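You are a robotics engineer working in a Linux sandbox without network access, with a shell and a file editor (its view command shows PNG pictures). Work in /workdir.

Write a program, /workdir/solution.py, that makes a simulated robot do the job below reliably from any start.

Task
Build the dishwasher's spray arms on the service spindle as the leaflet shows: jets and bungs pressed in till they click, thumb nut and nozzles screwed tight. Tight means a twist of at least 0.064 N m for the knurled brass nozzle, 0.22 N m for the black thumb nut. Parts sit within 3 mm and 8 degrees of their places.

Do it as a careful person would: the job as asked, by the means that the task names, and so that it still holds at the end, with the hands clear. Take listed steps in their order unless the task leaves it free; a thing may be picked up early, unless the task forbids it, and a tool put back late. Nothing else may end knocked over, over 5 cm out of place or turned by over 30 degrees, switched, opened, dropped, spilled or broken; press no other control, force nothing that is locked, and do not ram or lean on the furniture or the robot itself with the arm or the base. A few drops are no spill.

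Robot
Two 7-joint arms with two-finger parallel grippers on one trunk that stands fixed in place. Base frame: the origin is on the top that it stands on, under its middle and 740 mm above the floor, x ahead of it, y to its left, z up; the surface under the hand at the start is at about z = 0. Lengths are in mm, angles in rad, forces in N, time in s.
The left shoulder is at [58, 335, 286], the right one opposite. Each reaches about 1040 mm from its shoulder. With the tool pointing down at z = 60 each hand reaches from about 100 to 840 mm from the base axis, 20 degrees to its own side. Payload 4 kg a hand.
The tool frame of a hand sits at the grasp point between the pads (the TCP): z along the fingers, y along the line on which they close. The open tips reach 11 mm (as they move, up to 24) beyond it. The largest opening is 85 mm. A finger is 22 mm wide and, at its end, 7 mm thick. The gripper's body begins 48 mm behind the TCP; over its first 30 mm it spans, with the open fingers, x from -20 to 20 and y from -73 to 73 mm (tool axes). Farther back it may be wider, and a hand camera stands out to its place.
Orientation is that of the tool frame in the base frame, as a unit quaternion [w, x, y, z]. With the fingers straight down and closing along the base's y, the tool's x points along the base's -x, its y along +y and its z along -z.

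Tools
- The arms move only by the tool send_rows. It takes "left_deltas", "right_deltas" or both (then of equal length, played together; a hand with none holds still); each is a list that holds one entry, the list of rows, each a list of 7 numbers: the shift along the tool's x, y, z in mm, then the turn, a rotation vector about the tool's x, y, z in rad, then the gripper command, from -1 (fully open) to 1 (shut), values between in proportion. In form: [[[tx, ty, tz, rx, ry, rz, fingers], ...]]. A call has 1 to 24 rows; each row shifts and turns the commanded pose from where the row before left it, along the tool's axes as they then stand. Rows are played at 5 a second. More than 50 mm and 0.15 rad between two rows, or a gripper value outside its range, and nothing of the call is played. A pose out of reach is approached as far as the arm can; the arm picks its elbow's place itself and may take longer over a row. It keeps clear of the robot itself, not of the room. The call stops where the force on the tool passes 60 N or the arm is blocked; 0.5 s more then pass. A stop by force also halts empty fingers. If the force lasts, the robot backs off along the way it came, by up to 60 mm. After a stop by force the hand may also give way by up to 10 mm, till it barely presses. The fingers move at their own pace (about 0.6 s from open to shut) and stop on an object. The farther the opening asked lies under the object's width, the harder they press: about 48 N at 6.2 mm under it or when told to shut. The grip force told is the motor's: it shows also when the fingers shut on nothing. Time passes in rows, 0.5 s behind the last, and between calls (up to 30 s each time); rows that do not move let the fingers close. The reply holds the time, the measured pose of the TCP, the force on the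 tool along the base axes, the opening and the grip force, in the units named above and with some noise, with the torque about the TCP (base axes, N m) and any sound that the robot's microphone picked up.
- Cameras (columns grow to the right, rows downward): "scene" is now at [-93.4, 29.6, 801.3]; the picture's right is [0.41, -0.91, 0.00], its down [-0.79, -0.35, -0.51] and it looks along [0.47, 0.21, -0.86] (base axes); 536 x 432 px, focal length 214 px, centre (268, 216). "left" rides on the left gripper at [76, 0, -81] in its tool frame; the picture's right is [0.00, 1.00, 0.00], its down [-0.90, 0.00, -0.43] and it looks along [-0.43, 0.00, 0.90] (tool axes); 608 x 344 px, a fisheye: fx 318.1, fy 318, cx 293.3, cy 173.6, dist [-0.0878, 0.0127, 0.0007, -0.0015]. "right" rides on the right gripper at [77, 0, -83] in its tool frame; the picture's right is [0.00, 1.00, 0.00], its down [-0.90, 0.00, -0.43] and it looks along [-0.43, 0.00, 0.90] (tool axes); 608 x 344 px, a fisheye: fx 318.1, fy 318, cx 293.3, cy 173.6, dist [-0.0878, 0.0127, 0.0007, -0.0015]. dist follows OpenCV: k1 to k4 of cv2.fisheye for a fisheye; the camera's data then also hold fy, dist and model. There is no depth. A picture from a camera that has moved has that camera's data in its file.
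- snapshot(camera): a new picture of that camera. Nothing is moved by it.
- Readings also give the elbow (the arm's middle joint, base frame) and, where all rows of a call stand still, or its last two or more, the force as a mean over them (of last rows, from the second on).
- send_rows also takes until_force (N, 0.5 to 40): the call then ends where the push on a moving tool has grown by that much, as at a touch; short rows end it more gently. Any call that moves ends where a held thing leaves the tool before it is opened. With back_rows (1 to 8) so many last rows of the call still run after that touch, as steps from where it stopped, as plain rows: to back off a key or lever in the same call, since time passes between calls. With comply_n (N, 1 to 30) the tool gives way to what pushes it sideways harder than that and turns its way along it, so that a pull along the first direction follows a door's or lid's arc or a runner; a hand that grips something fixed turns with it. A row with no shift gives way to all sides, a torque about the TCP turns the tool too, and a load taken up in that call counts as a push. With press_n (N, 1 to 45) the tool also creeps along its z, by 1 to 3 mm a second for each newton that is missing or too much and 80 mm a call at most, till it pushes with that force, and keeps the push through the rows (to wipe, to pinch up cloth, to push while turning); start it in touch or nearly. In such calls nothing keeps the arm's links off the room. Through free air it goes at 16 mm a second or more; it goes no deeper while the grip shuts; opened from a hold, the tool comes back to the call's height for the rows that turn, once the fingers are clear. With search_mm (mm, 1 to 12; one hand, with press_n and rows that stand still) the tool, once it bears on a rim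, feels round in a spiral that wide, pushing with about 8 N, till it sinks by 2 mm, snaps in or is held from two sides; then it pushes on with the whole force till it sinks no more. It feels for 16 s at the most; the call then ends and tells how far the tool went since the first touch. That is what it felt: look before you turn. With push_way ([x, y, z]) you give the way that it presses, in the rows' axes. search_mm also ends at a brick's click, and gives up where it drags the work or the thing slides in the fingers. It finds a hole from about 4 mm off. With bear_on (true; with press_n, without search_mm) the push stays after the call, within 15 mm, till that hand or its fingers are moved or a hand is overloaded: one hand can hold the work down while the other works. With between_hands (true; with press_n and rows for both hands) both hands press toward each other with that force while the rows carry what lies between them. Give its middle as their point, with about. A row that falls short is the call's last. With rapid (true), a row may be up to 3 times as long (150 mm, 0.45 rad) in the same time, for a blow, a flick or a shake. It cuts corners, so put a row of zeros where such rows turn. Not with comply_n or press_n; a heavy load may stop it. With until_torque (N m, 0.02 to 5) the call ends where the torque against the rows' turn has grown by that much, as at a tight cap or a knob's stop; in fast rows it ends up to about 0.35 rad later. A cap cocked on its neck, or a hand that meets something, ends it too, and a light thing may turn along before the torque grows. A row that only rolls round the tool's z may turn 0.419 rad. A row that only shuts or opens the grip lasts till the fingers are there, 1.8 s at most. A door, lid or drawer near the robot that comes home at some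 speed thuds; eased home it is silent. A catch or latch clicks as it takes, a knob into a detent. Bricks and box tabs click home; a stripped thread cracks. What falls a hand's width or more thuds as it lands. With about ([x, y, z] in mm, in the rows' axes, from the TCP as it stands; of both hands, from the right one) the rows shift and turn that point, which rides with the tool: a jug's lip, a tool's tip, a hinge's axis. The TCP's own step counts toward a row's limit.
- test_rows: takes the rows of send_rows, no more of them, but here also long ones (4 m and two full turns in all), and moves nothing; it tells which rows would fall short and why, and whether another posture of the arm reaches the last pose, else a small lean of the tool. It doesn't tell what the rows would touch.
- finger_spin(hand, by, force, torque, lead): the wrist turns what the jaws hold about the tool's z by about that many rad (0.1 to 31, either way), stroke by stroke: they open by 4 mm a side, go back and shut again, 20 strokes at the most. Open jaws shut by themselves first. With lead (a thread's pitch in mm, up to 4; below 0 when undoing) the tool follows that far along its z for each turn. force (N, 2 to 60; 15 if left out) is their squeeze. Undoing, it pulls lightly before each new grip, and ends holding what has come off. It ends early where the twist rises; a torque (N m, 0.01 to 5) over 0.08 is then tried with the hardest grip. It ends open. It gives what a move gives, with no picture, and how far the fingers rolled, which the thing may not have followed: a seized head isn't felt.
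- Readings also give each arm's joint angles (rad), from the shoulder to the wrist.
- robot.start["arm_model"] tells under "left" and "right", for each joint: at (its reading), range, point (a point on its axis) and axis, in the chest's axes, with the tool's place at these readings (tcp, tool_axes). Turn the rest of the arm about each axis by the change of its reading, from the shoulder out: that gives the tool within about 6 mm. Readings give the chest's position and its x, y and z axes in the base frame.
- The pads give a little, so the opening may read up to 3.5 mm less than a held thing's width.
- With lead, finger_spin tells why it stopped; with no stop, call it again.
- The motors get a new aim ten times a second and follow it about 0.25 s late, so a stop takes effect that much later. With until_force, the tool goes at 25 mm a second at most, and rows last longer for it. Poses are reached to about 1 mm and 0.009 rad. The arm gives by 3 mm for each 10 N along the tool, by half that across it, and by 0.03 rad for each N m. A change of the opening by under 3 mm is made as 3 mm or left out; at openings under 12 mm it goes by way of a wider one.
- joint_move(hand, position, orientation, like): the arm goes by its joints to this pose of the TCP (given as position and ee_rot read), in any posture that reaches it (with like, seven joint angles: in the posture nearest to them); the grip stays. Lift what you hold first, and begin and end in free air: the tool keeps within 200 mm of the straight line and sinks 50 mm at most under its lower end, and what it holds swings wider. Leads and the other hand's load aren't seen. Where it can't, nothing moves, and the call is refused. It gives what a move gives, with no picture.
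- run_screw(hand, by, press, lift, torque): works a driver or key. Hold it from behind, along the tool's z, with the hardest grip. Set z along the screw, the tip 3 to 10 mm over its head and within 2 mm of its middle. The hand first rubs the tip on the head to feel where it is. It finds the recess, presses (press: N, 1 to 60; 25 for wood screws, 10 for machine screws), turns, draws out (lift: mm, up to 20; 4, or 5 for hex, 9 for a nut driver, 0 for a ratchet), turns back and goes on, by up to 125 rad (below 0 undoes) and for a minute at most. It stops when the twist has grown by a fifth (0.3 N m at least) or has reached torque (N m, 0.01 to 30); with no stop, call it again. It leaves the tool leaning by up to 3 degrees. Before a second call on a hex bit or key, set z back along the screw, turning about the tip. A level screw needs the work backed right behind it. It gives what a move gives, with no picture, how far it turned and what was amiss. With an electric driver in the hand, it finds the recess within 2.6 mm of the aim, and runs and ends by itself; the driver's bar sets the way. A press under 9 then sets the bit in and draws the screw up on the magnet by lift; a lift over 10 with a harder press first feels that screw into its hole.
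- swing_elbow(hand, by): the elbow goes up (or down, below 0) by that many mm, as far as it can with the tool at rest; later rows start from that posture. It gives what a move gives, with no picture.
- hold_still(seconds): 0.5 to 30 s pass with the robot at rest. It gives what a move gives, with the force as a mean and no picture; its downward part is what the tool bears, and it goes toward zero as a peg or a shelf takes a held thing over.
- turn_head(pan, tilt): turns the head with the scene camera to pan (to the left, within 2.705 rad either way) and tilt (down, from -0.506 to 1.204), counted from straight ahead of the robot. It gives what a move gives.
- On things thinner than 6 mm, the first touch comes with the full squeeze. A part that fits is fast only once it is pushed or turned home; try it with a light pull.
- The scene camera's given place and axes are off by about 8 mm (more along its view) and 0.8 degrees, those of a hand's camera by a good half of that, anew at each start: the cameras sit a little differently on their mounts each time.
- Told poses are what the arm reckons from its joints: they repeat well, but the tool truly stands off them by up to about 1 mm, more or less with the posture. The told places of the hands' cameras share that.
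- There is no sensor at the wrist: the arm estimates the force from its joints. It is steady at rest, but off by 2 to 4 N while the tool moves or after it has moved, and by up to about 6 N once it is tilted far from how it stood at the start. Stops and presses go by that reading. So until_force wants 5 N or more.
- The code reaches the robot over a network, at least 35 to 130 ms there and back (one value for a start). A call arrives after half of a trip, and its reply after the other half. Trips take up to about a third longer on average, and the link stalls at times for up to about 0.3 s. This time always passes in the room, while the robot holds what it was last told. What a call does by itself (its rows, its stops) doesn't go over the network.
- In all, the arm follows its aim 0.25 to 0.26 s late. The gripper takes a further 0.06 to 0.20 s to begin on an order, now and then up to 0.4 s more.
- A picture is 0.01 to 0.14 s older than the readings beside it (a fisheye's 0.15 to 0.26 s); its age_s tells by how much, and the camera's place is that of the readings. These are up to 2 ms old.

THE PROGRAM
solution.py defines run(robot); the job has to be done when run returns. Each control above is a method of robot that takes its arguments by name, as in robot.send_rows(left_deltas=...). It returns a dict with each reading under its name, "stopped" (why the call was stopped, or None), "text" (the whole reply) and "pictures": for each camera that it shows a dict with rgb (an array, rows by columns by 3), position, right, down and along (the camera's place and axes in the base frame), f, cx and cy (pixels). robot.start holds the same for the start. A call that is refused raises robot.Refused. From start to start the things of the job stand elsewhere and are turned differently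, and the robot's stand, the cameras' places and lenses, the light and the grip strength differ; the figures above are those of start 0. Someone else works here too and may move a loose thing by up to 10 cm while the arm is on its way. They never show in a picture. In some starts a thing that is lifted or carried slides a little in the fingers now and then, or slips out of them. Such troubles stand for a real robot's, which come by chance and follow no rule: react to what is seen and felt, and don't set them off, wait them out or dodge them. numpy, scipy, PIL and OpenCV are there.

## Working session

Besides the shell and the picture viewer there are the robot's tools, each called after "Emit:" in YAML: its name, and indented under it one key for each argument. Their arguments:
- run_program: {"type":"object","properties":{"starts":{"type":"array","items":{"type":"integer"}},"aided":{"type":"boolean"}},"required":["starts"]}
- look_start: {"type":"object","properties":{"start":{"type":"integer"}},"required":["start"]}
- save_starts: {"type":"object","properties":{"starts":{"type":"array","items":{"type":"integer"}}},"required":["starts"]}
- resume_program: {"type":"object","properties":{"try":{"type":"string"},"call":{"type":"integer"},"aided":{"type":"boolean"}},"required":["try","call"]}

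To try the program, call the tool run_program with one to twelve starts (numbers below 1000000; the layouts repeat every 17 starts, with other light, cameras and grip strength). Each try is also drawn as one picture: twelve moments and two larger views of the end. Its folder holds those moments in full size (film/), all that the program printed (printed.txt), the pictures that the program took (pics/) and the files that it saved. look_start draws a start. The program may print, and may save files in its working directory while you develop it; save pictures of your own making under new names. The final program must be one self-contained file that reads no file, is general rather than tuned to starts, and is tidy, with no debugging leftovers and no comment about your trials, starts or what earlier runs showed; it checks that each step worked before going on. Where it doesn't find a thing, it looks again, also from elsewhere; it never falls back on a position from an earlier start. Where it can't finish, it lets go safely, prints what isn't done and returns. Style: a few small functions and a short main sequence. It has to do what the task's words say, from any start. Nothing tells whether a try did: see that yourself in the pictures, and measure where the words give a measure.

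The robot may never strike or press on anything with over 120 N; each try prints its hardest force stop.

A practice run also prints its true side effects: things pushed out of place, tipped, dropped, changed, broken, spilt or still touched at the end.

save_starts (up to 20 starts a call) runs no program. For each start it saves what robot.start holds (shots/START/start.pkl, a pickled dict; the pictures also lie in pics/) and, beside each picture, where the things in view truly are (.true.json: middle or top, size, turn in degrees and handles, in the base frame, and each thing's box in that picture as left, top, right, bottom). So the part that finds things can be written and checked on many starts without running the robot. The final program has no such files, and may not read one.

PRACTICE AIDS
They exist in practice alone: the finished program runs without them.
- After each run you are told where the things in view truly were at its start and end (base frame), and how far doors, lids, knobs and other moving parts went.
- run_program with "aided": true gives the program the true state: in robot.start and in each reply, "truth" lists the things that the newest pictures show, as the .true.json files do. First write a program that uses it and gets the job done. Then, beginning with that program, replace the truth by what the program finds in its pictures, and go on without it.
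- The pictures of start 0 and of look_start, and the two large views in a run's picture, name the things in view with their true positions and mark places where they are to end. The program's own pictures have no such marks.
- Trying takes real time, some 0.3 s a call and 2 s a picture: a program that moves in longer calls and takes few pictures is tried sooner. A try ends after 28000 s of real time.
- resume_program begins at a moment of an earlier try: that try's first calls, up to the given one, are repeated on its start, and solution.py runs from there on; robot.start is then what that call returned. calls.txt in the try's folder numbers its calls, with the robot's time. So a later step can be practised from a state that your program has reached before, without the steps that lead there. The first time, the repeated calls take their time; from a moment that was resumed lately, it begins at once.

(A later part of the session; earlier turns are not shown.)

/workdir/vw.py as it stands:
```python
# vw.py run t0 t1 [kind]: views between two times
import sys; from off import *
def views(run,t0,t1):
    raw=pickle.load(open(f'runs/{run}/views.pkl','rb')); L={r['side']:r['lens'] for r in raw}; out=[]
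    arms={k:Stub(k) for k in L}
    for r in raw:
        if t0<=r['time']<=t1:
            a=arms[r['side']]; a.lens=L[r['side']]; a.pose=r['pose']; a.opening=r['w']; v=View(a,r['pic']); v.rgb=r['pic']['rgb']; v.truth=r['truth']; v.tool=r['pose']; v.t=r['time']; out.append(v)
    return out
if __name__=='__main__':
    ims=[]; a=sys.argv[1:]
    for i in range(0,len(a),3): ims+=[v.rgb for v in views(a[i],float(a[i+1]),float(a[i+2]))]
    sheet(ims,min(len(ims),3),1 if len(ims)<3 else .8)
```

```bash
cd /workdir && cat tmp/v1.py && cat tmp/smoke.py && cat tmp/tail1.py && cat tmp/rp.py && cat build.sh mk.sh
```

```text
# survey detection on the pictures of whole runs, against the truth told at the start
import sys,re; sys.path.insert(0,'/workdir')
from vw import *
import json
for run in sys.argv[1:]:
    L=open(f'runs/{run}/log.txt').read(); t=float(re.search(r'([\d.]+) survey ->',L)[1]); V=views(run,0,t)
    old=re.findall(r'^      (\D+) \[(.*?)\] tilt (\d+) hd (\S+)',L,re.M)
    sc=Scene([]); find_stand(sc,V); sc.set_clutter(clutter(V,sc.things))
    for v in V: v.hide(sc.fixtures)
    t0=time.time()
    for kind,count in STOCK.items(): sc.things+=detect(kind,count,V,sc.things,partial(in_work_area,sc,sc.stand.middle,np.inf))
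    out=[]
    for n,p,tl,hd in old:
        p=np.array(p.split(),float); c=min((x for x in sc.things if x.kind.name==n),key=lambda x:np.linalg.norm(x.middle-p),default=None)
        if c is None: out.append(f'{n} MISSING'); continue
        h=heading(-c.pose[:3,2]); d=np.linalg.norm(c.middle-p); dh=abs((h-float(hd)+180)%360-180)*(c.kind.round and int(tl)>45)
        if d>1.2 or dh>8: out.append('%s %s d %.1f hd %s->%.0f'%(n,p,d,hd,h))
    print(run,len(old),len(sc.things),out,'%.0fs'%(time.time()-t0))
# runs solution.py against a stub robot that only echoes poses: catches plain Python errors before a real try
import pickle, runpy, os, sys, numpy as np
os.chdir('/workdir/tmp/smoke')
start = pickle.load(open('/workdir/shots/0/start.pkl','rb'))
class R:
    class Refused(Exception): pass
    def __init__(s): s.start = start; s.now = dict(start, stopped=None, text='', time=0.); s.n = 0
    def send_rows(s, **k): s.n += 1; return dict(s.now)
    def joint_move(s, hand, position, orientation, like):
        s.n += 1; s.now.update({hand+'_position': position, hand+'_ee_rot': orientation, hand+'_joint angles': like}); return dict(s.now)
    def snapshot(s, camera): s.n += 1; return dict(pictures=start['pictures'])
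r = R(); g = runpy.run_path('/workdir/solution.py'); g['run'](r); print('calls', r.n)

# ======== practice harness ========
_bad = {JET: 1, BUNG: 1, NOZZLE: 2}
_work = work_down
def work_down(arm, seat, goal, depth):
    if _bad.get(seat.kind, 0):
        _bad[seat.kind] -= 1
        along = unit((goal @ inv(arm.grip))[:3, 3] * [1, 1, 0] - _S['sc'].stand.pose[:3, 3] * [1, 1, 0] + _S['sc'].stand.pose[:3, 0] * 17.5)
        arm.nudge(-along * (9 if seat.kind is not BUNG else 12)); arm.lower(shift(z=-20) @ arm.pose); _log('HARNESS misplaces'); return
    _work(arm, seat, goal, depth)
def _part(robot):
    scene = _S['sc'] = Scene([Arm(robot, "left"), Arm(robot, "right")])
    for a in scene.arms: a.fingers(FULL)
    survey(scene)
    _log('lost', [t.kind.name for t in scene.lost])
    scene.lost = [t for t in scene.lost if t.kind is not RING]
    scene.things = [t for t in scene.things if t.kind is not RING]
    for t in scene.things:
        if t.kind is RINSE_ARM: t.pose = t.pose @ turned_over(RINSE_ARM)
    try:
        for seat in leaflet()[1:]: persist(scene, seat, fit_part)
    except Setback as e: print('Stopped', e)
    withdraw(scene)
_run = _part
# rebuilds views and the surveyed scene from the pics/ folder of a run without dev logging
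import sys,json,glob,re; sys.path.insert(0,'/workdir'); sys.path.insert(0,'/workdir/tmp')
from off import *
from p1 import park,setq,R
CAM=frame([76,0,-82],np.transpose([[0,1,0],[-.9,0,-.43],[-.43,0,.9]]))
def replay(run,tsurvey=None):
    calls=[l.split() for l in open(f'/workdir/runs/{run}/calls.txt')]
    snaps=[(int(c[0]),float(c[1])) for c in calls if c[3]=='snapshot']
    fs=sorted((f for f in glob.glob(f'/workdir/runs/{run}/pics/*.json') if not f.split('/')[-1].startswith('000')),key=lambda f:int(f.split('/')[-1].split('_')[0]))
    stubs={k:Stub(k) for k in('left','right')}; meta={}
    for (n,t),f in zip(snaps,fs): meta[int(f.split('/')[-1].split('_')[0])]=(n,t,f,json.load(open(f)))
    def view(k):
        n,t,f,j=meta[k]; a=stubs[f.split('_')[-1][:-5]]; pic=dict(j,rgb=cv2.imread(f[:-4]+'png')[:,:,::-1].copy())
        a.pose=frame(j['position'],np.transpose([j[x] for x in('right','down','along')]))@inv(CAM); a.opening=85 if j['position'][2]>172 else 41
        v=View(a,pic); v.rgb=pic['rgb']; v.k=k; v.t=t; return v
    ks=[]
    for k in meta:
        if meta[k][3]['position'][2]<200: break
        ks.append(k)
    V=[view(k) for k in ks]
    arms=[Arm(R,'left'),Arm(R,'right')]; sc=Scene(arms); find_stand(sc,V)
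    for a in arms:
        mine=[v for v in V if v.arm.side==a.side]
        if len(mine)>3:
            sc.stand.pose=fit(PLATE,sc.stand.pose,{v:v.share('grey') for v in mine},(12,8,5,3,2,1.5,1.5),.02 if sc.ready else 50,.01,.01,stubs[a.side]); sc.ready.append(a)
    sc.set_clutter(clutter(V,sc.things))
    for v in V: v.hide(sc.fixtures)
    for kind,count in STOCK.items(): sc.things+=detect(kind,count,V,sc.things,partial(in_work_area,sc,sc.stand.middle,np.inf))
    sc.set_clutter(clutter(V,sc.things))
    return sc,view,meta
def built(sc,upto):
    for seat in leaflet()[:upto]:
        t=next(t for t in sc.things if t.kind is seat.kind and t.loose); t.loose=False; t.pose=seat.pose(sc.stand,seat.home)
def th(t): return '%s %s tilt %.1f roll %.1f pitch %.1f hd %.1f score %.2f'%(t.kind.name,t.middle,angle(t.pose[:3,2],UP),np.degrees(np.arctan2(t.pose[2,1],t.pose[2,2])),np.degrees(np.arcsin(t.pose[2,0])),heading(t.pose[:3,0]),t.score)
cat /workdir/src/[a-z]_*.py > /workdir/sol.py
sh /workdir/build.sh; cat /workdir/sol.py /workdir/dev.py > /workdir/solution.py; python3 -m pyflakes /workdir/sol.py 2>/dev/null; python3 -c "import ast;ast.parse(open('/workdir/solution.py').read())"
```

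```bash
cd /workdir && sh build.sh && ls runs | tail -40 && (timeout 560 python3 tmp/v1.py $(ls runs | grep '^045_') > tmp/v1a.txt 2>&1 &  timeout 560 python3 tmp/v1.py $(ls runs | grep '^039_') > tmp/v1b.txt 2>&1; wait); cat tmp/v1a.txt tmp/v1b.txt
```

```text
042_start112
042_start113
042_start114
042_start119
043_start112
043_start113
043_start119
043_start120
044_start124
044_start125
044_start126
044_start127
044_start128
044_start129
044_start130
044_start131
044_start132
044_start133
044_start134
044_start135
045_start136
045_start137
045_start138
045_start139
045_start140
045_start141
045_start142
045_start143
046_start144
046_start145
046_start146
046_start147
046_start148
046_start149
046_start150
046_start151
046_start152
046_start153
046_start154
046_start155
045_start136 18 18 [] 16s
045_start137 18 18 [] 17s
045_start138 18 18 [] 18s
045_start139 18 18 ['jet [233.7 303.9  10.7] d 2.9 hd 125.7->122'] 19s
045_start140 18 18 [] 18s
045_start141 18 18 ['jet [172.9 271.8   8. ] d 2.8 hd -30.5->150'] 17s
045_start142 18 18 [] 15s
045_start143 18 18 [] 17s
039_start112 18 18 [] 17s
039_start113 18 18 [] 17s
039_start114 18 18 [] 18s
039_start115 18 18 [] 19s
039_start116 18 18 [] 18s
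039_start117 18 18 [] 17s
039_start118 18 18 [] 18s
039_start119 18 18 [] 16s
039_start120 18 18 [] 18s
039_start121 18 18 [] 18s
039_start122 18 18 [] 20s
039_start123 18 18 ['wash arm [148.1 137.7   8. ] d 3.1 hd 6.4->-144'] 19s
```

```bash
cd /workdir && sed -n 1,620p sol.py
```

```text
"""Builds the dishwasher's spray arm set on the service spindle.

Lengths are in mm, angles in degrees unless they belong to joints, poses are 4 x 4 matrices.
A part's own frame has its origin in the middle of its lower end and z along its axis.
"""
import re
import time
from contextlib import suppress
from dataclasses import dataclass, replace
from functools import lru_cache, partial
from itertools import islice, product

import cv2
import numpy as np
from scipy import ndimage
from scipy.spatial.transform import Rotation

UP = np.array([0.0, 0.0, 1.0])


class Setback(Exception):
    """A step did not work out; it may be tried again."""


class Refusal(Setback):
    """The robot did not take an order."""


class Misplaced(Setback):
    """A part that was let go does not sit where it should."""


# ---------------------------------------------------------------- poses and solids

def shift(x=0.0, y=0.0, z=0.0):
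    pose = np.eye(4)
    pose[:3, 3] = x, y, z
    return pose


def turn(axis, degrees):
    pose = np.eye(4)
    i, j = {"x": (1, 2), "y": (2, 0), "z": (0, 1)}[axis]
    c, s = np.cos(np.radians(degrees)), np.sin(np.radians(degrees))
    pose[i, i], pose[i, j], pose[j, i], pose[j, j] = c, -s, s, c
    return pose


def frame(position, rotation):
    pose = np.eye(4)
    pose[:3, :3], pose[:3, 3] = rotation, position
    return pose


def apply(pose, points):
    return np.asarray(points, float) @ np.swapaxes(pose[..., :3, :3], -1, -2) + (
        pose[..., None, :3, 3] if pose.ndim > 2 else pose[:3, 3])


def unit(vector):
    return vector / (np.linalg.norm(vector, axis=-1, keepdims=True) + 1e-12)


def heading(vector):
    return np.degrees(np.arctan2(vector[1], vector[0]))


def angle(a, b):
    return np.degrees(np.arccos(np.clip(unit(a) @ unit(b), -1, 1)))


def circle(radius, count):
    a = np.linspace(0, 2 * np.pi, count, endpoint=False)
    return radius * np.column_stack([np.cos(a), np.sin(a), 0 * a])


inv = np.linalg.inv
DOWN = turn("y", 180)
CAMERA_AHEAD = turn("x", 180)


def box(x, y, z):
    """A solid is (pose of its middle, half sizes, radius by which it is rounded about z)."""
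    return shift(*np.mean([x, y, z], 1)), np.abs(np.diff([x, y, z]).ravel()) / 2, 0.0


def rod(radius, z):
    return shift(z=np.mean(z)), np.array([0, 0, (z[1] - z[0]) / 2]), radius


def placed(pose, solids):
    return [(pose @ middle, half, radius) for middle, half, radius in solids]


def clearance(balls, solids):
    """The least gap between balls (rows of x, y, z, radius) and solids, told up to 30 mm."""
    balls = balls.reshape(-1, 4)
    low, high = (balls[:, :3] - balls[:, 3:]).min(0), (balls[:, :3] + balls[:, 3:]).max(0)
    least = 30.0
    for middle, half, radius in solids:
        span = np.abs(middle[:3, :3]) @ (half + [radius, radius, 0]) + least
        if (middle[:3, 3] + span < low).any() or (middle[:3, 3] - span > high).any():
            continue
        d = np.abs((balls[:, :3] - middle[:3, 3]) @ middle[:3, :3]) - half
        side = np.hypot(*np.maximum(d[:, :2], 0).T) + np.minimum(d[:, :2].max(1), 0) - radius
        gap = np.hypot(np.maximum(side, 0), np.maximum(d[:, 2], 0)) + np.minimum(np.maximum(side, d[:, 2]), 0)
        least = min(least, (gap - balls[:, 3]).min())
    return least


def fill(x, y, z, radius):
    """Balls that fill a box."""
    steps = [np.linspace(a + radius, b - radius, int(np.ceil((b - a - 2 * radius) / (1.5 * radius))) + 1)
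             if b - a > 2 * radius else [(a + b) / 2] for a, b in (x, y, z)]
    return np.array([[*p, radius] for p in product(*steps)])


def carried(poses, balls):
    points = apply(np.asarray(poses), balls[:, :3])
    return np.concatenate([points, np.broadcast_to(balls[:, 3:], points[..., :1].shape)], -1)


# ---------------------------------------------------------------- the arms

PAD = 11.0          # half the width of a finger
FULL = 85.0         # the widest opening
EFFORT = np.array([1, 1, 1, 1, 1.5, 1.5, 0.5])
HAND = np.vstack([fill((-20, 20), (-44, 44), (-95, -46), 8), fill((-58, -30), (-20, 20), (-118, -76), 7),
                  fill((40, 100), (-16, 16), (-122, -77), 8), fill((-52, 85), (-52, 52), (-185, -130), 24),
                  [[0, 0, -122, 42], [0, 0, -200, 48], [0, 0, -250, 48]]])


def reach(opening):
    """How far the finger tips stand beyond the TCP."""
    return np.sqrt(57 ** 2 - (opening / 2 - 6) ** 2) - 32.8


@lru_cache(None)
def hand_balls(opening):
    """The hand as balls in the tool's frame."""
    y, z = opening / 2, reach(opening)
    link = [fill((-19, 19), (b - 16, b), (c - 8, c + 8), 8)
            for b, c in np.linspace((y + 30, z - 46), (67 + opening / 11, -64), 5)]
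    finger = np.vstack([fill((-PAD, PAD), (y, y + 7), (z - 10, z), 1.75),
                        fill((-PAD, PAD), (y, y + 13.5), (z - 35, z - 7), 3.4),
                        fill((-16, 16), (y, y + 24), (z - 56, z - 33), 6), *link])
    return np.vstack([finger, finger * [1, -1, 1, 1], HAND])


class Arm:
    """One arm: its kinematics, its readings and its moves."""

    def __init__(self, robot, side):
        self.robot, self.side = robot, side
        model = robot.start["arm_model"][side]
        points = np.array(model["point"]) + robot.start["chest position"]
        self.low, self.high = np.array(model["range"]).T
        self.shoulder = np.array([*points[0, :2], points[1, 2]])
        self.upper, self.fore = np.linalg.norm(points[[3, 5]] - points[[1, 3]], axis=1)
        self.hand = np.linalg.norm(np.add(model["tcp"], robot.start["chest position"]) - points[5])
        self.sign, along = np.ones(7), [UP, points[3] - points[1], points[5] - points[3], points[6] - points[5]]
        self.sign[::2] = np.sign(np.sum(np.array(model["axis"])[::2] * along, 1))
        self.lens = np.eye(4)
        self.rest = np.array([240, 700 * np.sign(self.shoulder[1]), 340])
        self.load = self.grip = self.held = self.origin = None
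        self.clicks, self.aside = 0, np.zeros(3)
        self.read(robot.start)
        self.asked = FULL

    def read(self, reply):
        self.reply = reply
        w, x, y, z = reply[self.side + "_ee_rot"]
        self.pose = frame(reply[self.side + "_position"], Rotation.from_quat([x, y, z, w]).as_matrix())
        self.joints = np.array(reply[self.side + "_joint angles"])
        self.force = np.array(reply[self.side + "_force"])
        self.opening, self.squeeze = reply[self.side + "_opening"], reply[self.side + "_grasp_force"]
        self.clicks += len(re.findall("heard:.*(snap|click)", reply.get("text", "")))
        empty = self.opening < 4 or self.squeeze < 3
        if self.load and (empty or self.opening < self.held - 3):
            thing, self.held = self.load, self.opening
            if empty:
                self.unload().gone = True
            raise Setback(f"the {thing.kind.name} slipped")
        return reply

    def do(self, control, **arguments):
        try:
            return self.read(getattr(self.robot, control)(**arguments))
        except self.robot.Refused as refusal:
            raise Refusal(str(refusal)) from refusal

    def load_up(self, thing, grip, origin):
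        """Notes what the hand holds, how, and the descent by which it can put it back."""
        self.load, self.grip, self.held, self.origin = thing, grip, self.opening, origin

    def unload(self):
        thing, self.load = self.load, None
        thing.pose = self.pose @ inv(self.grip)
        return thing

    @property
    def parked(self):
        return abs(self.pose[1, 3] - self.rest[1]) < 20 and self.pose[2, 3] > self.rest[2] - 20

    def forward(self, joints):
        """Elbow, wrist and tool pose for rows of joint angles."""
        q = np.atleast_2d(joints) * self.sign
        upper = Rotation.from_euler("ZYZ", q[:, :3])
        fore = upper * Rotation.from_euler("Y", q[:, 3:4])
        tool = fore * Rotation.from_euler("ZYZ", q[:, 4:] + [0, 0, np.pi])
        elbow = self.shoulder + upper.apply(UP) * self.upper
        wrist = elbow + fore.apply(UP) * self.fore
        poses = np.tile(np.eye(4), (len(q), 1, 1))
        poses[:, :3, :3], poses[:, :3, 3] = tool.as_matrix(), wrist + tool.apply(UP) * self.hand
        return elbow, wrist, poses

    def postures(self, pose):
        """Joint angles for a tool pose, one row per elbow swivel and branch, and what each costs."""
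        line = pose[:3, 3] - pose[:3, 2] * self.hand - self.shoulder
        far = np.linalg.norm(line)
        if not self.upper - self.fore + 1 < far < self.upper + self.fore - 12:
            return None
        swivel = np.radians(np.arange(-60, 61, 12.0))
        along = (self.upper ** 2 - self.fore ** 2 + far ** 2) / (2 * far)
        side = unit(np.cross(UP, line))
        out = np.outer(np.cos(swivel), np.cross(line / far, side)) + np.outer(np.sin(swivel), side)
        elbow = line / far * along + out * np.sqrt(self.upper ** 2 - along ** 2)
        z, fore = unit(elbow), unit(line - elbow)
        y = unit(np.cross(z, fore))
        bend = np.arccos(np.sum(z * fore, 1))
        first = zyz(np.stack([np.cross(y, z), y, z], 2))
        last = zyz(np.stack([np.cross(y, fore), y, fore], 1) @ pose[:3, :3] * [-1, -1, 1])
        q = np.vstack([np.column_stack([a, bend, b]) for a in first for b in last]) * self.sign
        q = (q + np.pi) % (2 * np.pi) - np.pi
        room = np.minimum(q - self.low, self.high - q).min(1)
        cost = (np.tile(swivel, 4) ** 2 + 0.15 * q[:, 2] ** 2 + 0.1 * q[:, 4] ** 2
                + 8 * np.maximum(0.3 - room, 0) + 6 * np.maximum(0.35 - np.abs(q[:, 5]), 0))
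        return q, np.where(room > 0.06, cost, np.inf)

    def posture(self, poses, start, gap=None):
        """The best joint angles at the first of some poses, such that the others follow smoothly."""
        found = [self.postures(pose) for pose in poses]
        if any(f is None for f in found):
            return None, np.inf
        q = np.array([f[0] for f in found])
        cost = np.max([f[1] for f in found], 0) + 0.35 * (np.abs(q[0] - start) * EFFORT).max(1)
        if len(poses) > 1:
            cost[np.abs(np.diff(q, axis=0)).max((0, 2)) > 0.7] = np.inf
        for best in np.argsort(cost)[:6]:
            if np.isfinite(cost[best]) and (gap is None or gap(self.link_balls(q[:, best])) > 8):
                return q[0, best], cost[best]
        return None, np.inf

    def raised(self, joints, height):
        """The nearest posture with the tool higher by so much."""
        found = self.postures(shift(z=height) @ self.forward(joints)[2][0])
        if found is None:
            return joints
        far = np.abs(found[0] - joints).max(1) + np.isinf(found[1]) * 9
        return found[0][far.argmin()] if far.min() < 1.2 else joints

    def link_balls(self, joints):
        elbow, wrist, _ = self.forward(joints)
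        points = np.concatenate([np.linspace((self.shoulder + elbow) / 2, elbow, 5), np.linspace(elbow, wrist, 7)])
        return np.concatenate([points, np.full(points[..., :1].shape, 52.0)], -1)

    def solids(self):
        """This arm as it stands, as an obstacle for the other."""
        elbow, wrist, poses = self.forward(self.joints)
        ends = [self.shoulder, elbow[0], wrist[0], poses[0, :3, 3]]
        return [(frame(a, Rotation.align_vectors([b - a], [UP])[0].as_matrix()) @ middle, half, radius)
                for a, b, wide in zip(ends, ends[1:], (70, 70, 105))
                for middle, half, radius in [rod(wide, (-50, np.linalg.norm(b - a) + 50))]]

    def send(self, rows, **options):
        fingers = 1 - 2 * self.asked / FULL
        rows = [[*map(float, row), float(fingers)] for row in rows]
        return self.do("send_rows", **{self.side + "_deltas": [rows]}, **options)

    def rows_to(self, pose, step):
        way = inv(self.pose) @ pose
        spin = Rotation.from_matrix(way[:3, :3]).as_rotvec()
        n = int(np.ceil(max(np.linalg.norm(way[:3, 3]) / step, np.linalg.norm(spin) / 0.12, 1)))
        return [[*Rotation.from_rotvec(-spin * i / n).apply(way[:3, 3] / n), *spin / n] for i in range(n)]

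    def glide(self, pose, step=30, **options):
        """Goes straight to a pose; tells whether it got there."""
        rows = self.rows_to(pose, step)
        for i in range(0, len(rows), 24):
            if self.send(rows[i:i + 24], **options)["stopped"]:
                return False
        return np.linalg.norm(self.pose[:3, 3] - pose[:3, 3]) < 2.5

    def nudge(self, way, step=10, **options):
        """Shifts the tool by a vector in the base frame."""
        return self.glide(shift(*way) @ self.pose, step, **options)

    def lower(self, pose):
        """Lets the tool down till it bears on something; tells how far above a pose that is."""
        for _ in range(4):
            height = self.pose[2, 3]
            if self.glide(pose, 4, until_force=8) or height - self.pose[2, 3] < 1:
                break
        return self.pose[2, 3] - pose[2, 3]

    def press(self, force, rows=None, **options):
        """Pushes straight down."""
        rows = np.zeros((3, 6)) if rows is None else rows
        return self.send(rows, press_n=force, push_way=(-self.pose[2, :3]).tolist(), **options)

    def fingers(self, opening):
        self.asked = float(np.clip(opening, 0, FULL))
        self.send(np.zeros((1, 6)))

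    def close_on(self, width, least):
        """Shuts the fingers no harder than carrying needs: a hard squeeze would fling a round part that slips."""
        for opening in np.arange(width - 2.5, least - 4, -3.2):
            self.fingers(opening)
            if self.squeeze > 10:
                return least < self.opening < width + 3
        return False

    def swing(self, start, end, pose=None, splits=4):
        """Follows the straight line between two sets of joint angles, in pieces that keep close to it."""
        line = self.forward(np.linspace(start, end, 9))[2]
        points, pose = line[:, :3, 3], line[-1] if pose is None else pose
        bulge = np.linalg.norm(points - np.linspace(points[0], points[-1], 9), axis=1).max()
        if not splits or bulge < 130 and points[:, 2].min() > points[[0, -1], 2].min() - 30:
            x, y, z, w = Rotation.from_matrix(pose[:3, :3]).as_quat().tolist()
            with suppress(Refusal):
                if self.do("joint_move", hand=self.side, position=pose[:3, 3].tolist(),
                           orientation=[w, x, y, z], like=end.tolist())["stopped"]:
                    raise Setback(f"the {self.side} arm is held up")
                return
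        if not splits:
            raise Setback(f"the {self.side} arm finds no way")
        self.swing(start, (start + end) / 2, None, splits - 1)
        self.swing((start + end) / 2, end, pose, splits - 1)


def zyz(m):
    """Both sets of z-y-z Euler angles of rotation matrices."""
    a = np.column_stack([np.arctan2(m[:, 1, 2], m[:, 0, 2]), np.arccos(np.clip(m[:, 2, 2], -1, 1)),
                         np.arctan2(m[:, 2, 1], -m[:, 2, 0])])
    return a, a * [1, -1, 1] + [np.pi, 0, np.pi]


# ---------------------------------------------------------------- the things of the job

@dataclass(eq=False)
class Kind:
    """A shape: convex pieces for the cameras, solids for the planner."""
    name: str
    colour: str
    pieces: list
    solids: list
    round: bool
    hold: float = 0     # how far above its foot the finger tips take it
    leans: tuple = ()   # the tilts at which it may rest aslant

    def __post_init__(self):
        corners = np.vstack(self.pieces)
        low, high = corners.min(0), corners.max(0)
        self.size, self.middle = high - low, (low + high) / 2
        _, self.width, self.height = self.size
        self.balls = fill(*zip(low, high), min(high - low) / 2)
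        self.span = np.linalg.norm(high - low) / 2


@dataclass(eq=False)
class Thing:
    kind: Kind
    pose: np.ndarray
    loose: bool = True
    views: tuple = ()   # the pictures taken since it came to lie here
    score: float = 1    # how clearly they showed it
    gone: bool = False  # it has to be looked for
    sure: bool = False  # it was looked for, and found where it had been

    @property
    def middle(self):
        return apply(self.pose, self.kind.middle)

    @property
    def solids(self):
        return placed(self.pose, self.kind.solids)

    def inside(self, point):
        """How far within a flat thing's outline a point lies."""
        return (self.kind.size / 2 - np.abs(apply(inv(self.pose), point)))[:2].min()


def turned(name, colour, hold, *pieces, leans=()):
    """A round part; each piece is a list of (height, radius)."""
    corners = [np.vstack([circle(r, 24) + UP * z for z, r in piece]) for piece in pieces]
    solids = [rod(max(r for _, r in piece), (piece[0][0], piece[-1][0])) for piece in pieces]
    return Kind(name, colour, corners, solids, True, hold, leans)


def slab(name, colour, height, *quarter, hold=0, leans=()):
    """A flat thing, from the corners of a quarter of its outline."""
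    mirrored = product(quarter, (1.0, -1.0), (1.0, -1.0), (0, height))
    corners = np.array([(x * i, y * j, z) for (x, y), i, j, z in mirrored])
    return Kind(name, colour, [corners], [box(*zip(corners.min(0), corners.max(0)))], False, hold, leans)


RING = turned("bearing ring", "white", 1.5, [(0, 17), (9, 17)])
SLEEVE = turned("spacer sleeve", "white", 12, [(0, 12.5), (30, 12.5)])
NUT = turned("thumb nut", "black", 4, [(0, 11.3), (4.5, 11.3)], [(4.5, 12), (7, 17), (18, 17)])
JET = turned("jet", "blue", 9.5, [(0, 3), (1.5, 4.4), (8, 4.4)], [(8, 8), (19.3, 8), (23.4, 6)])
BUNG = turned("bung", "red", 10.5, [(0, 5), (1.5, 6.4), (9, 6.4)], [(9, 10.5), (22, 10.5)], leans=(61,))
NOZZLE = turned("nozzle", "brass", 9, [(0, 2.6), (1.2, 3.8), (7, 3.8)], [(7, 9.4), (19.5, 9.4), (25, 4)],
                leans=(46, 135))
WASH_ARM = slab("wash arm", "grey", 22, (0, 20.5), (157, 14), (162, 10), hold=4, leans=(45, -45))
RINSE_ARM = slab("rinse arm", "grey", 14, (0, 13.5), (96, 9.8), (100, 6), hold=1.5, leans=(45, -45))
JET_HOLES, BUNG_HOLES, NOZZLE_HOLES = (45, -45, 80, -80, 113, -113), (146, -146), (83, -83)     # along the arms
BIG_BLOCK = slab("big block", "wood", 14, (87.5, 41.5))
SMALL_BLOCK = slab("small block", "wood", 14, (42, 18))

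PLATE = slab("stand", "grey", 8, (67.5, 162))
PLATE.pieces[0][:, 2] *= 0.8    # its bevelled edge shows a little below its top
SPINDLE = shift(-17.5)    # the spindle's foot in the plate's frame
PLATE.solids += placed(SPINDLE, [
    rod(22, (0, 20)), rod(15.5, (0, 28)), rod(6, (0, 118)), box((61, 73), (-18.5, 18.5), (0, 89)),
    *[s for j in (1, -1) for s in (box((61, 73), (j * 11.5, j * 18.5), (0, 100)),
                                   box((-16, 16), (j * 124, j * 154), (0, 37)),
                                   box((-23, 23), (j * 124, j * 136), (0, 51)))]])


@dataclass
class Seat:
    """A part's place on the spindle, with the heights that its foot passes on the way there."""
    kind: Kind
    rim: float          # it meets the spindle or its hole
    rest: float         # it sinks no farther by itself
    home: float         # it is pressed or screwed home
    x: float = 0
    y: float = 0
    heading: float = 0
    lead: float = 0     # of its thread
    twist: float = 0    # N m to tighten it with, well above what counts as tight
    part: Thing = None
    clicks: int = 0     # how many had been heard before the part came
    turned: float = 0   # rad
    slides: int = 0

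    @property
    def in_arm(self):
        """The place is a hole in a spray arm."""
        return bool(self.x or self.y)

    def lowest(self, grip):
        """How low the part's foot gets while it is held."""
        return max(self.rest, self.rim + SKIM - grip.free_foot) if self.in_arm else self.rest

    def pose(self, stand, height):
        return stand.pose @ SPINDLE @ shift(self.x, self.y, height) @ turn("z", self.heading)


def leaflet():
    return [Seat(RING, 118, 28, 28),
            Seat(WASH_ARM, 118, 37, 37, heading=90),
            *[Seat(JET, 59, 52, 51, y=y) for y in JET_HOLES],
            *[Seat(BUNG, 59, 56, 50, y=y) for y in BUNG_HOLES],
            Seat(SLEEVE, 118, 59, 59),
            Seat(RINSE_ARM, 118, 89, 89),
            Seat(NUT, 118, 112, 103, lead=1.5, twist=0.4),
            *[Seat(NOZZLE, 103, 99, 96, x=x, lead=1, twist=0.15) for x in NOZZLE_HOLES]]


# ---------------------------------------------------------------- the room to move in

CELL = 8.0
CORNER = np.array([-140.0, -900.0, 0.0])
FLOOR = CORNER + CELL * np.stack(np.meshgrid(np.arange(130), np.arange(255), [0], indexing="ij"), -1)[:, :, 0]
TALLEST = 275       # nothing on the bench is taller than the leaflet
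ROBOT = [rod(75, (0, 900))] + [s for y in (330, -330) for s in placed(shift(60, y), [rod(62, (0, 345))])]
ROUGH = np.vstack([fill((-22, 22), (-72, 72), (-90, 24), 22), fill((-60, 102), (-24, 24), (-126, -74), 24),
                   HAND[HAND[:, 3] > 20]])


def bulk(arm):
    """The hand and its load, roughly, as balls in the tool's frame."""
    return ROUGH if arm.load is None else np.vstack([ROUGH, carried(inv(arm.grip), arm.load.kind.balls)])


class Scene:
    """Known things as solids, and all else that stands on the bench as a field of distances."""

    def __init__(self, arms):
        self.arms, self.ready, self.things, self.lost, self.stand = arms, [], [], [], None
        self.margin, self.setbacks, self.dice = CELL / 2, 0, np.random.default_rng(0)
        self.misses = []    # the tool poses at which the fingers did not get their part
        self.set_clutter(np.full(FLOOR.shape[:2], TALLEST))

    def set_clutter(self, heights):
        self.heights = heights
        self.room = ndimage.distance_transform_edt(np.arange(0, TALLEST + 110, CELL) >= heights[..., None], CELL)

    @property
    def clicks(self):
        return sum(arm.clicks for arm in self.arms)

    def other(self, arm):
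        return self.arms[arm is self.arms[0]]

    def whim(self):
        """A random amount that grows with the setbacks of a step, so that it is not tried the same way again."""
        return self.dice.uniform(0, max(self.setbacks - 1, 0))

    @property
    def fixtures(self):
        """What stands up from the stand."""
        return [s for thing in self.things if thing.kind.hold and not thing.loose for s in thing.solids] + (
            self.stand.solids[1:] if self.stand else [])

    def gap(self, balls, skip=None, more=()):
        balls = balls.reshape(-1, 4)
        room = ndimage.map_coordinates(self.room, (balls[:, :3] - CORNER).T / CELL, order=1, mode="nearest")
        solids = [s for thing in self.things if thing is not skip for s in thing.solids]
        return min((np.minimum(room - self.margin, balls[:, 2]) - balls[:, 3]).min(),
                   clearance(balls, [*solids, *ROBOT, *more]))

    def path_gap(self, arm, path):
        """The least gap of arm, hand and load along straight lines between sets of joint angles."""
        q = np.vstack([np.linspace(a, b, int(np.abs(b - a).max() / 0.08) + 2) for a, b in zip(path, path[1:])])
        balls = np.vstack([carried(arm.forward(q)[2], bulk(arm)).reshape(-1, 4), arm.link_balls(q).reshape(-1, 4)])
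        return self.gap(balls, arm.load, self.other(arm).solids())

    def leeway(self, arm, top):
        """How far under a pose a load can be carried in free air: what is carried low does not fall far."""
        need = min(22, self.gap(carried(top, bulk(arm)), arm.load) - 1)
        for depth in range(0, 250, 10):
            balls = carried(shift(z=-depth - 10) @ top, bulk(arm))
            if self.gap(balls, arm.load) < need or (balls[:, 2] - balls[:, 3]).min() < 40:
                return depth
        return 0

    def paths(self, arm, start, goal):
        """Ways from one set of joint angles to another; with a load, the low ones come first."""
        if arm.load:
            vias = np.linspace(start, goal, 5)[1:-1]
            lifts = [260 - pose[2, 3] - self.leeway(arm, shift(z=260 - pose[2, 3]) @ pose)
                     for pose in arm.forward(vias)[2]]
            for more in sorted(product((0, 30, 70), repeat=3), key=sum):
                yield [start, *map(arm.raised, vias, np.add(lifts, more)), goal]
        yield [start, goal]
        for height in (80, 160, 260):
            yield [start, arm.raised((start + goal) / 2, height), goal]
            yield [start, arm.raised(start, height), arm.raised(goal, height), goal]
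        for spread in np.linspace(0.2, 0.9, 150):
            via = np.clip((start + goal) / 2 + self.dice.normal(0, spread, 7), arm.low + 0.2, arm.high - 0.2)
            yield [start, arm.raised(start, 160), via, arm.raised(goal, 160), goal]
        for share, bend in product((1, 0.5, 0), (1.2, 0.7)):    # by way of a raised posture, turned to the front
            yield [start, *([q[0] * share, 0.1, q[2] * share, bend, *q[4:]] for q in (start, goal)), goal]

    def route(self, arm, goal):
        """A free way for an arm to some joint angles, or None."""
        need = min(22 if arm.load is None else 16, *(self.path_gap(arm, [q, q]) - 3 for q in (arm.joints, goal)))
        best, widest = None, 3
        for path in map(np.array, self.paths(arm, arm.joints, goal)):
            gap = self.path_gap(arm, path)
            if gap > need:
                return path
            if gap > widest:
                best, widest = path, gap
        return best

    def travel(self, arm, pose, joints):
        """Takes the tool through free air to a pose; tells whether there was a way."""
        path = self.route(arm, joints)
        if path is None:
            arm.nudge(UP * 50 * (arm.pose[2, 3] < TALLEST), 25)
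            return False
        for a, b in zip(path, path[1:-1]):
            arm.swing(a, b)
        arm.swing(*path[-2:], pose)
        return True

    def visit(self, arm, poses):
        """Goes to the handiest of some poses; tells whether there was one."""
        gap = partial(self.gap, skip=arm.load, more=self.other(arm).solids())
        plans = [(*arm.posture([pose], arm.joints, gap), pose) for pose in poses if gap(carried(pose, ROUGH)) > 15]
        plans.sort(key=lambda plan: plan[1] + self.whim())
        return any(self.travel(arm, pose, joints) for joints, _, pose in plans[:3] if joints is not None)

    def use(self, arm):
        """Makes room for one arm."""
        self.park(self.other(arm))

    def park(self, arm):
        if not arm.parked:
            if not self.visit(arm, [shift(*arm.rest) @ turn("z", a) @ CAMERA_AHEAD for a in range(0, 360, 30)]):
                raise Setback(f"the {arm.side} arm cannot draw back")


# ---------------------------------------------------------------- pictures

MIRRORING = ("grey", "white")       # the sides of such things take on the green of the bench
COLOURLESS = (*MIRRORING, "black")


def ramp(value, none, full):
    return np.clip((value - none) / (full - none), 0, 1)


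class View:
    """A hand camera's picture, with its colours taken relative to the green of the bench."""

    def __init__(self, arm, picture):
        self.arm = arm
        self.mount = frame(picture["position"], np.transpose([picture[k] for k in ("right", "down", "along")]))
        self.focal, self.centre = np.array([picture["f"], picture["fy"]]), np.array([picture["cx"], picture["cy"]])
        self.bend = [*picture["dist"][::-1], 1]
        rgb = cv2.GaussianBlur(picture["rgb"].astype(np.float32), (0, 0), 0.6)
        self.seen = cv2.erode(self.free_field(rgb), np.ones((7, 7), np.uint8), borderValue=0).astype(np.float32)
        red, green, blue = cv2.split(rgb / self.bench_colour(rgb[self.seen > 0]))
        self.light = (red + green + blue) / 3
        self.purple = ((red + blue) / 2 - green) / (self.light + 0.1)
        self.warm = (red - blue) / (self.light + 0.1)
```

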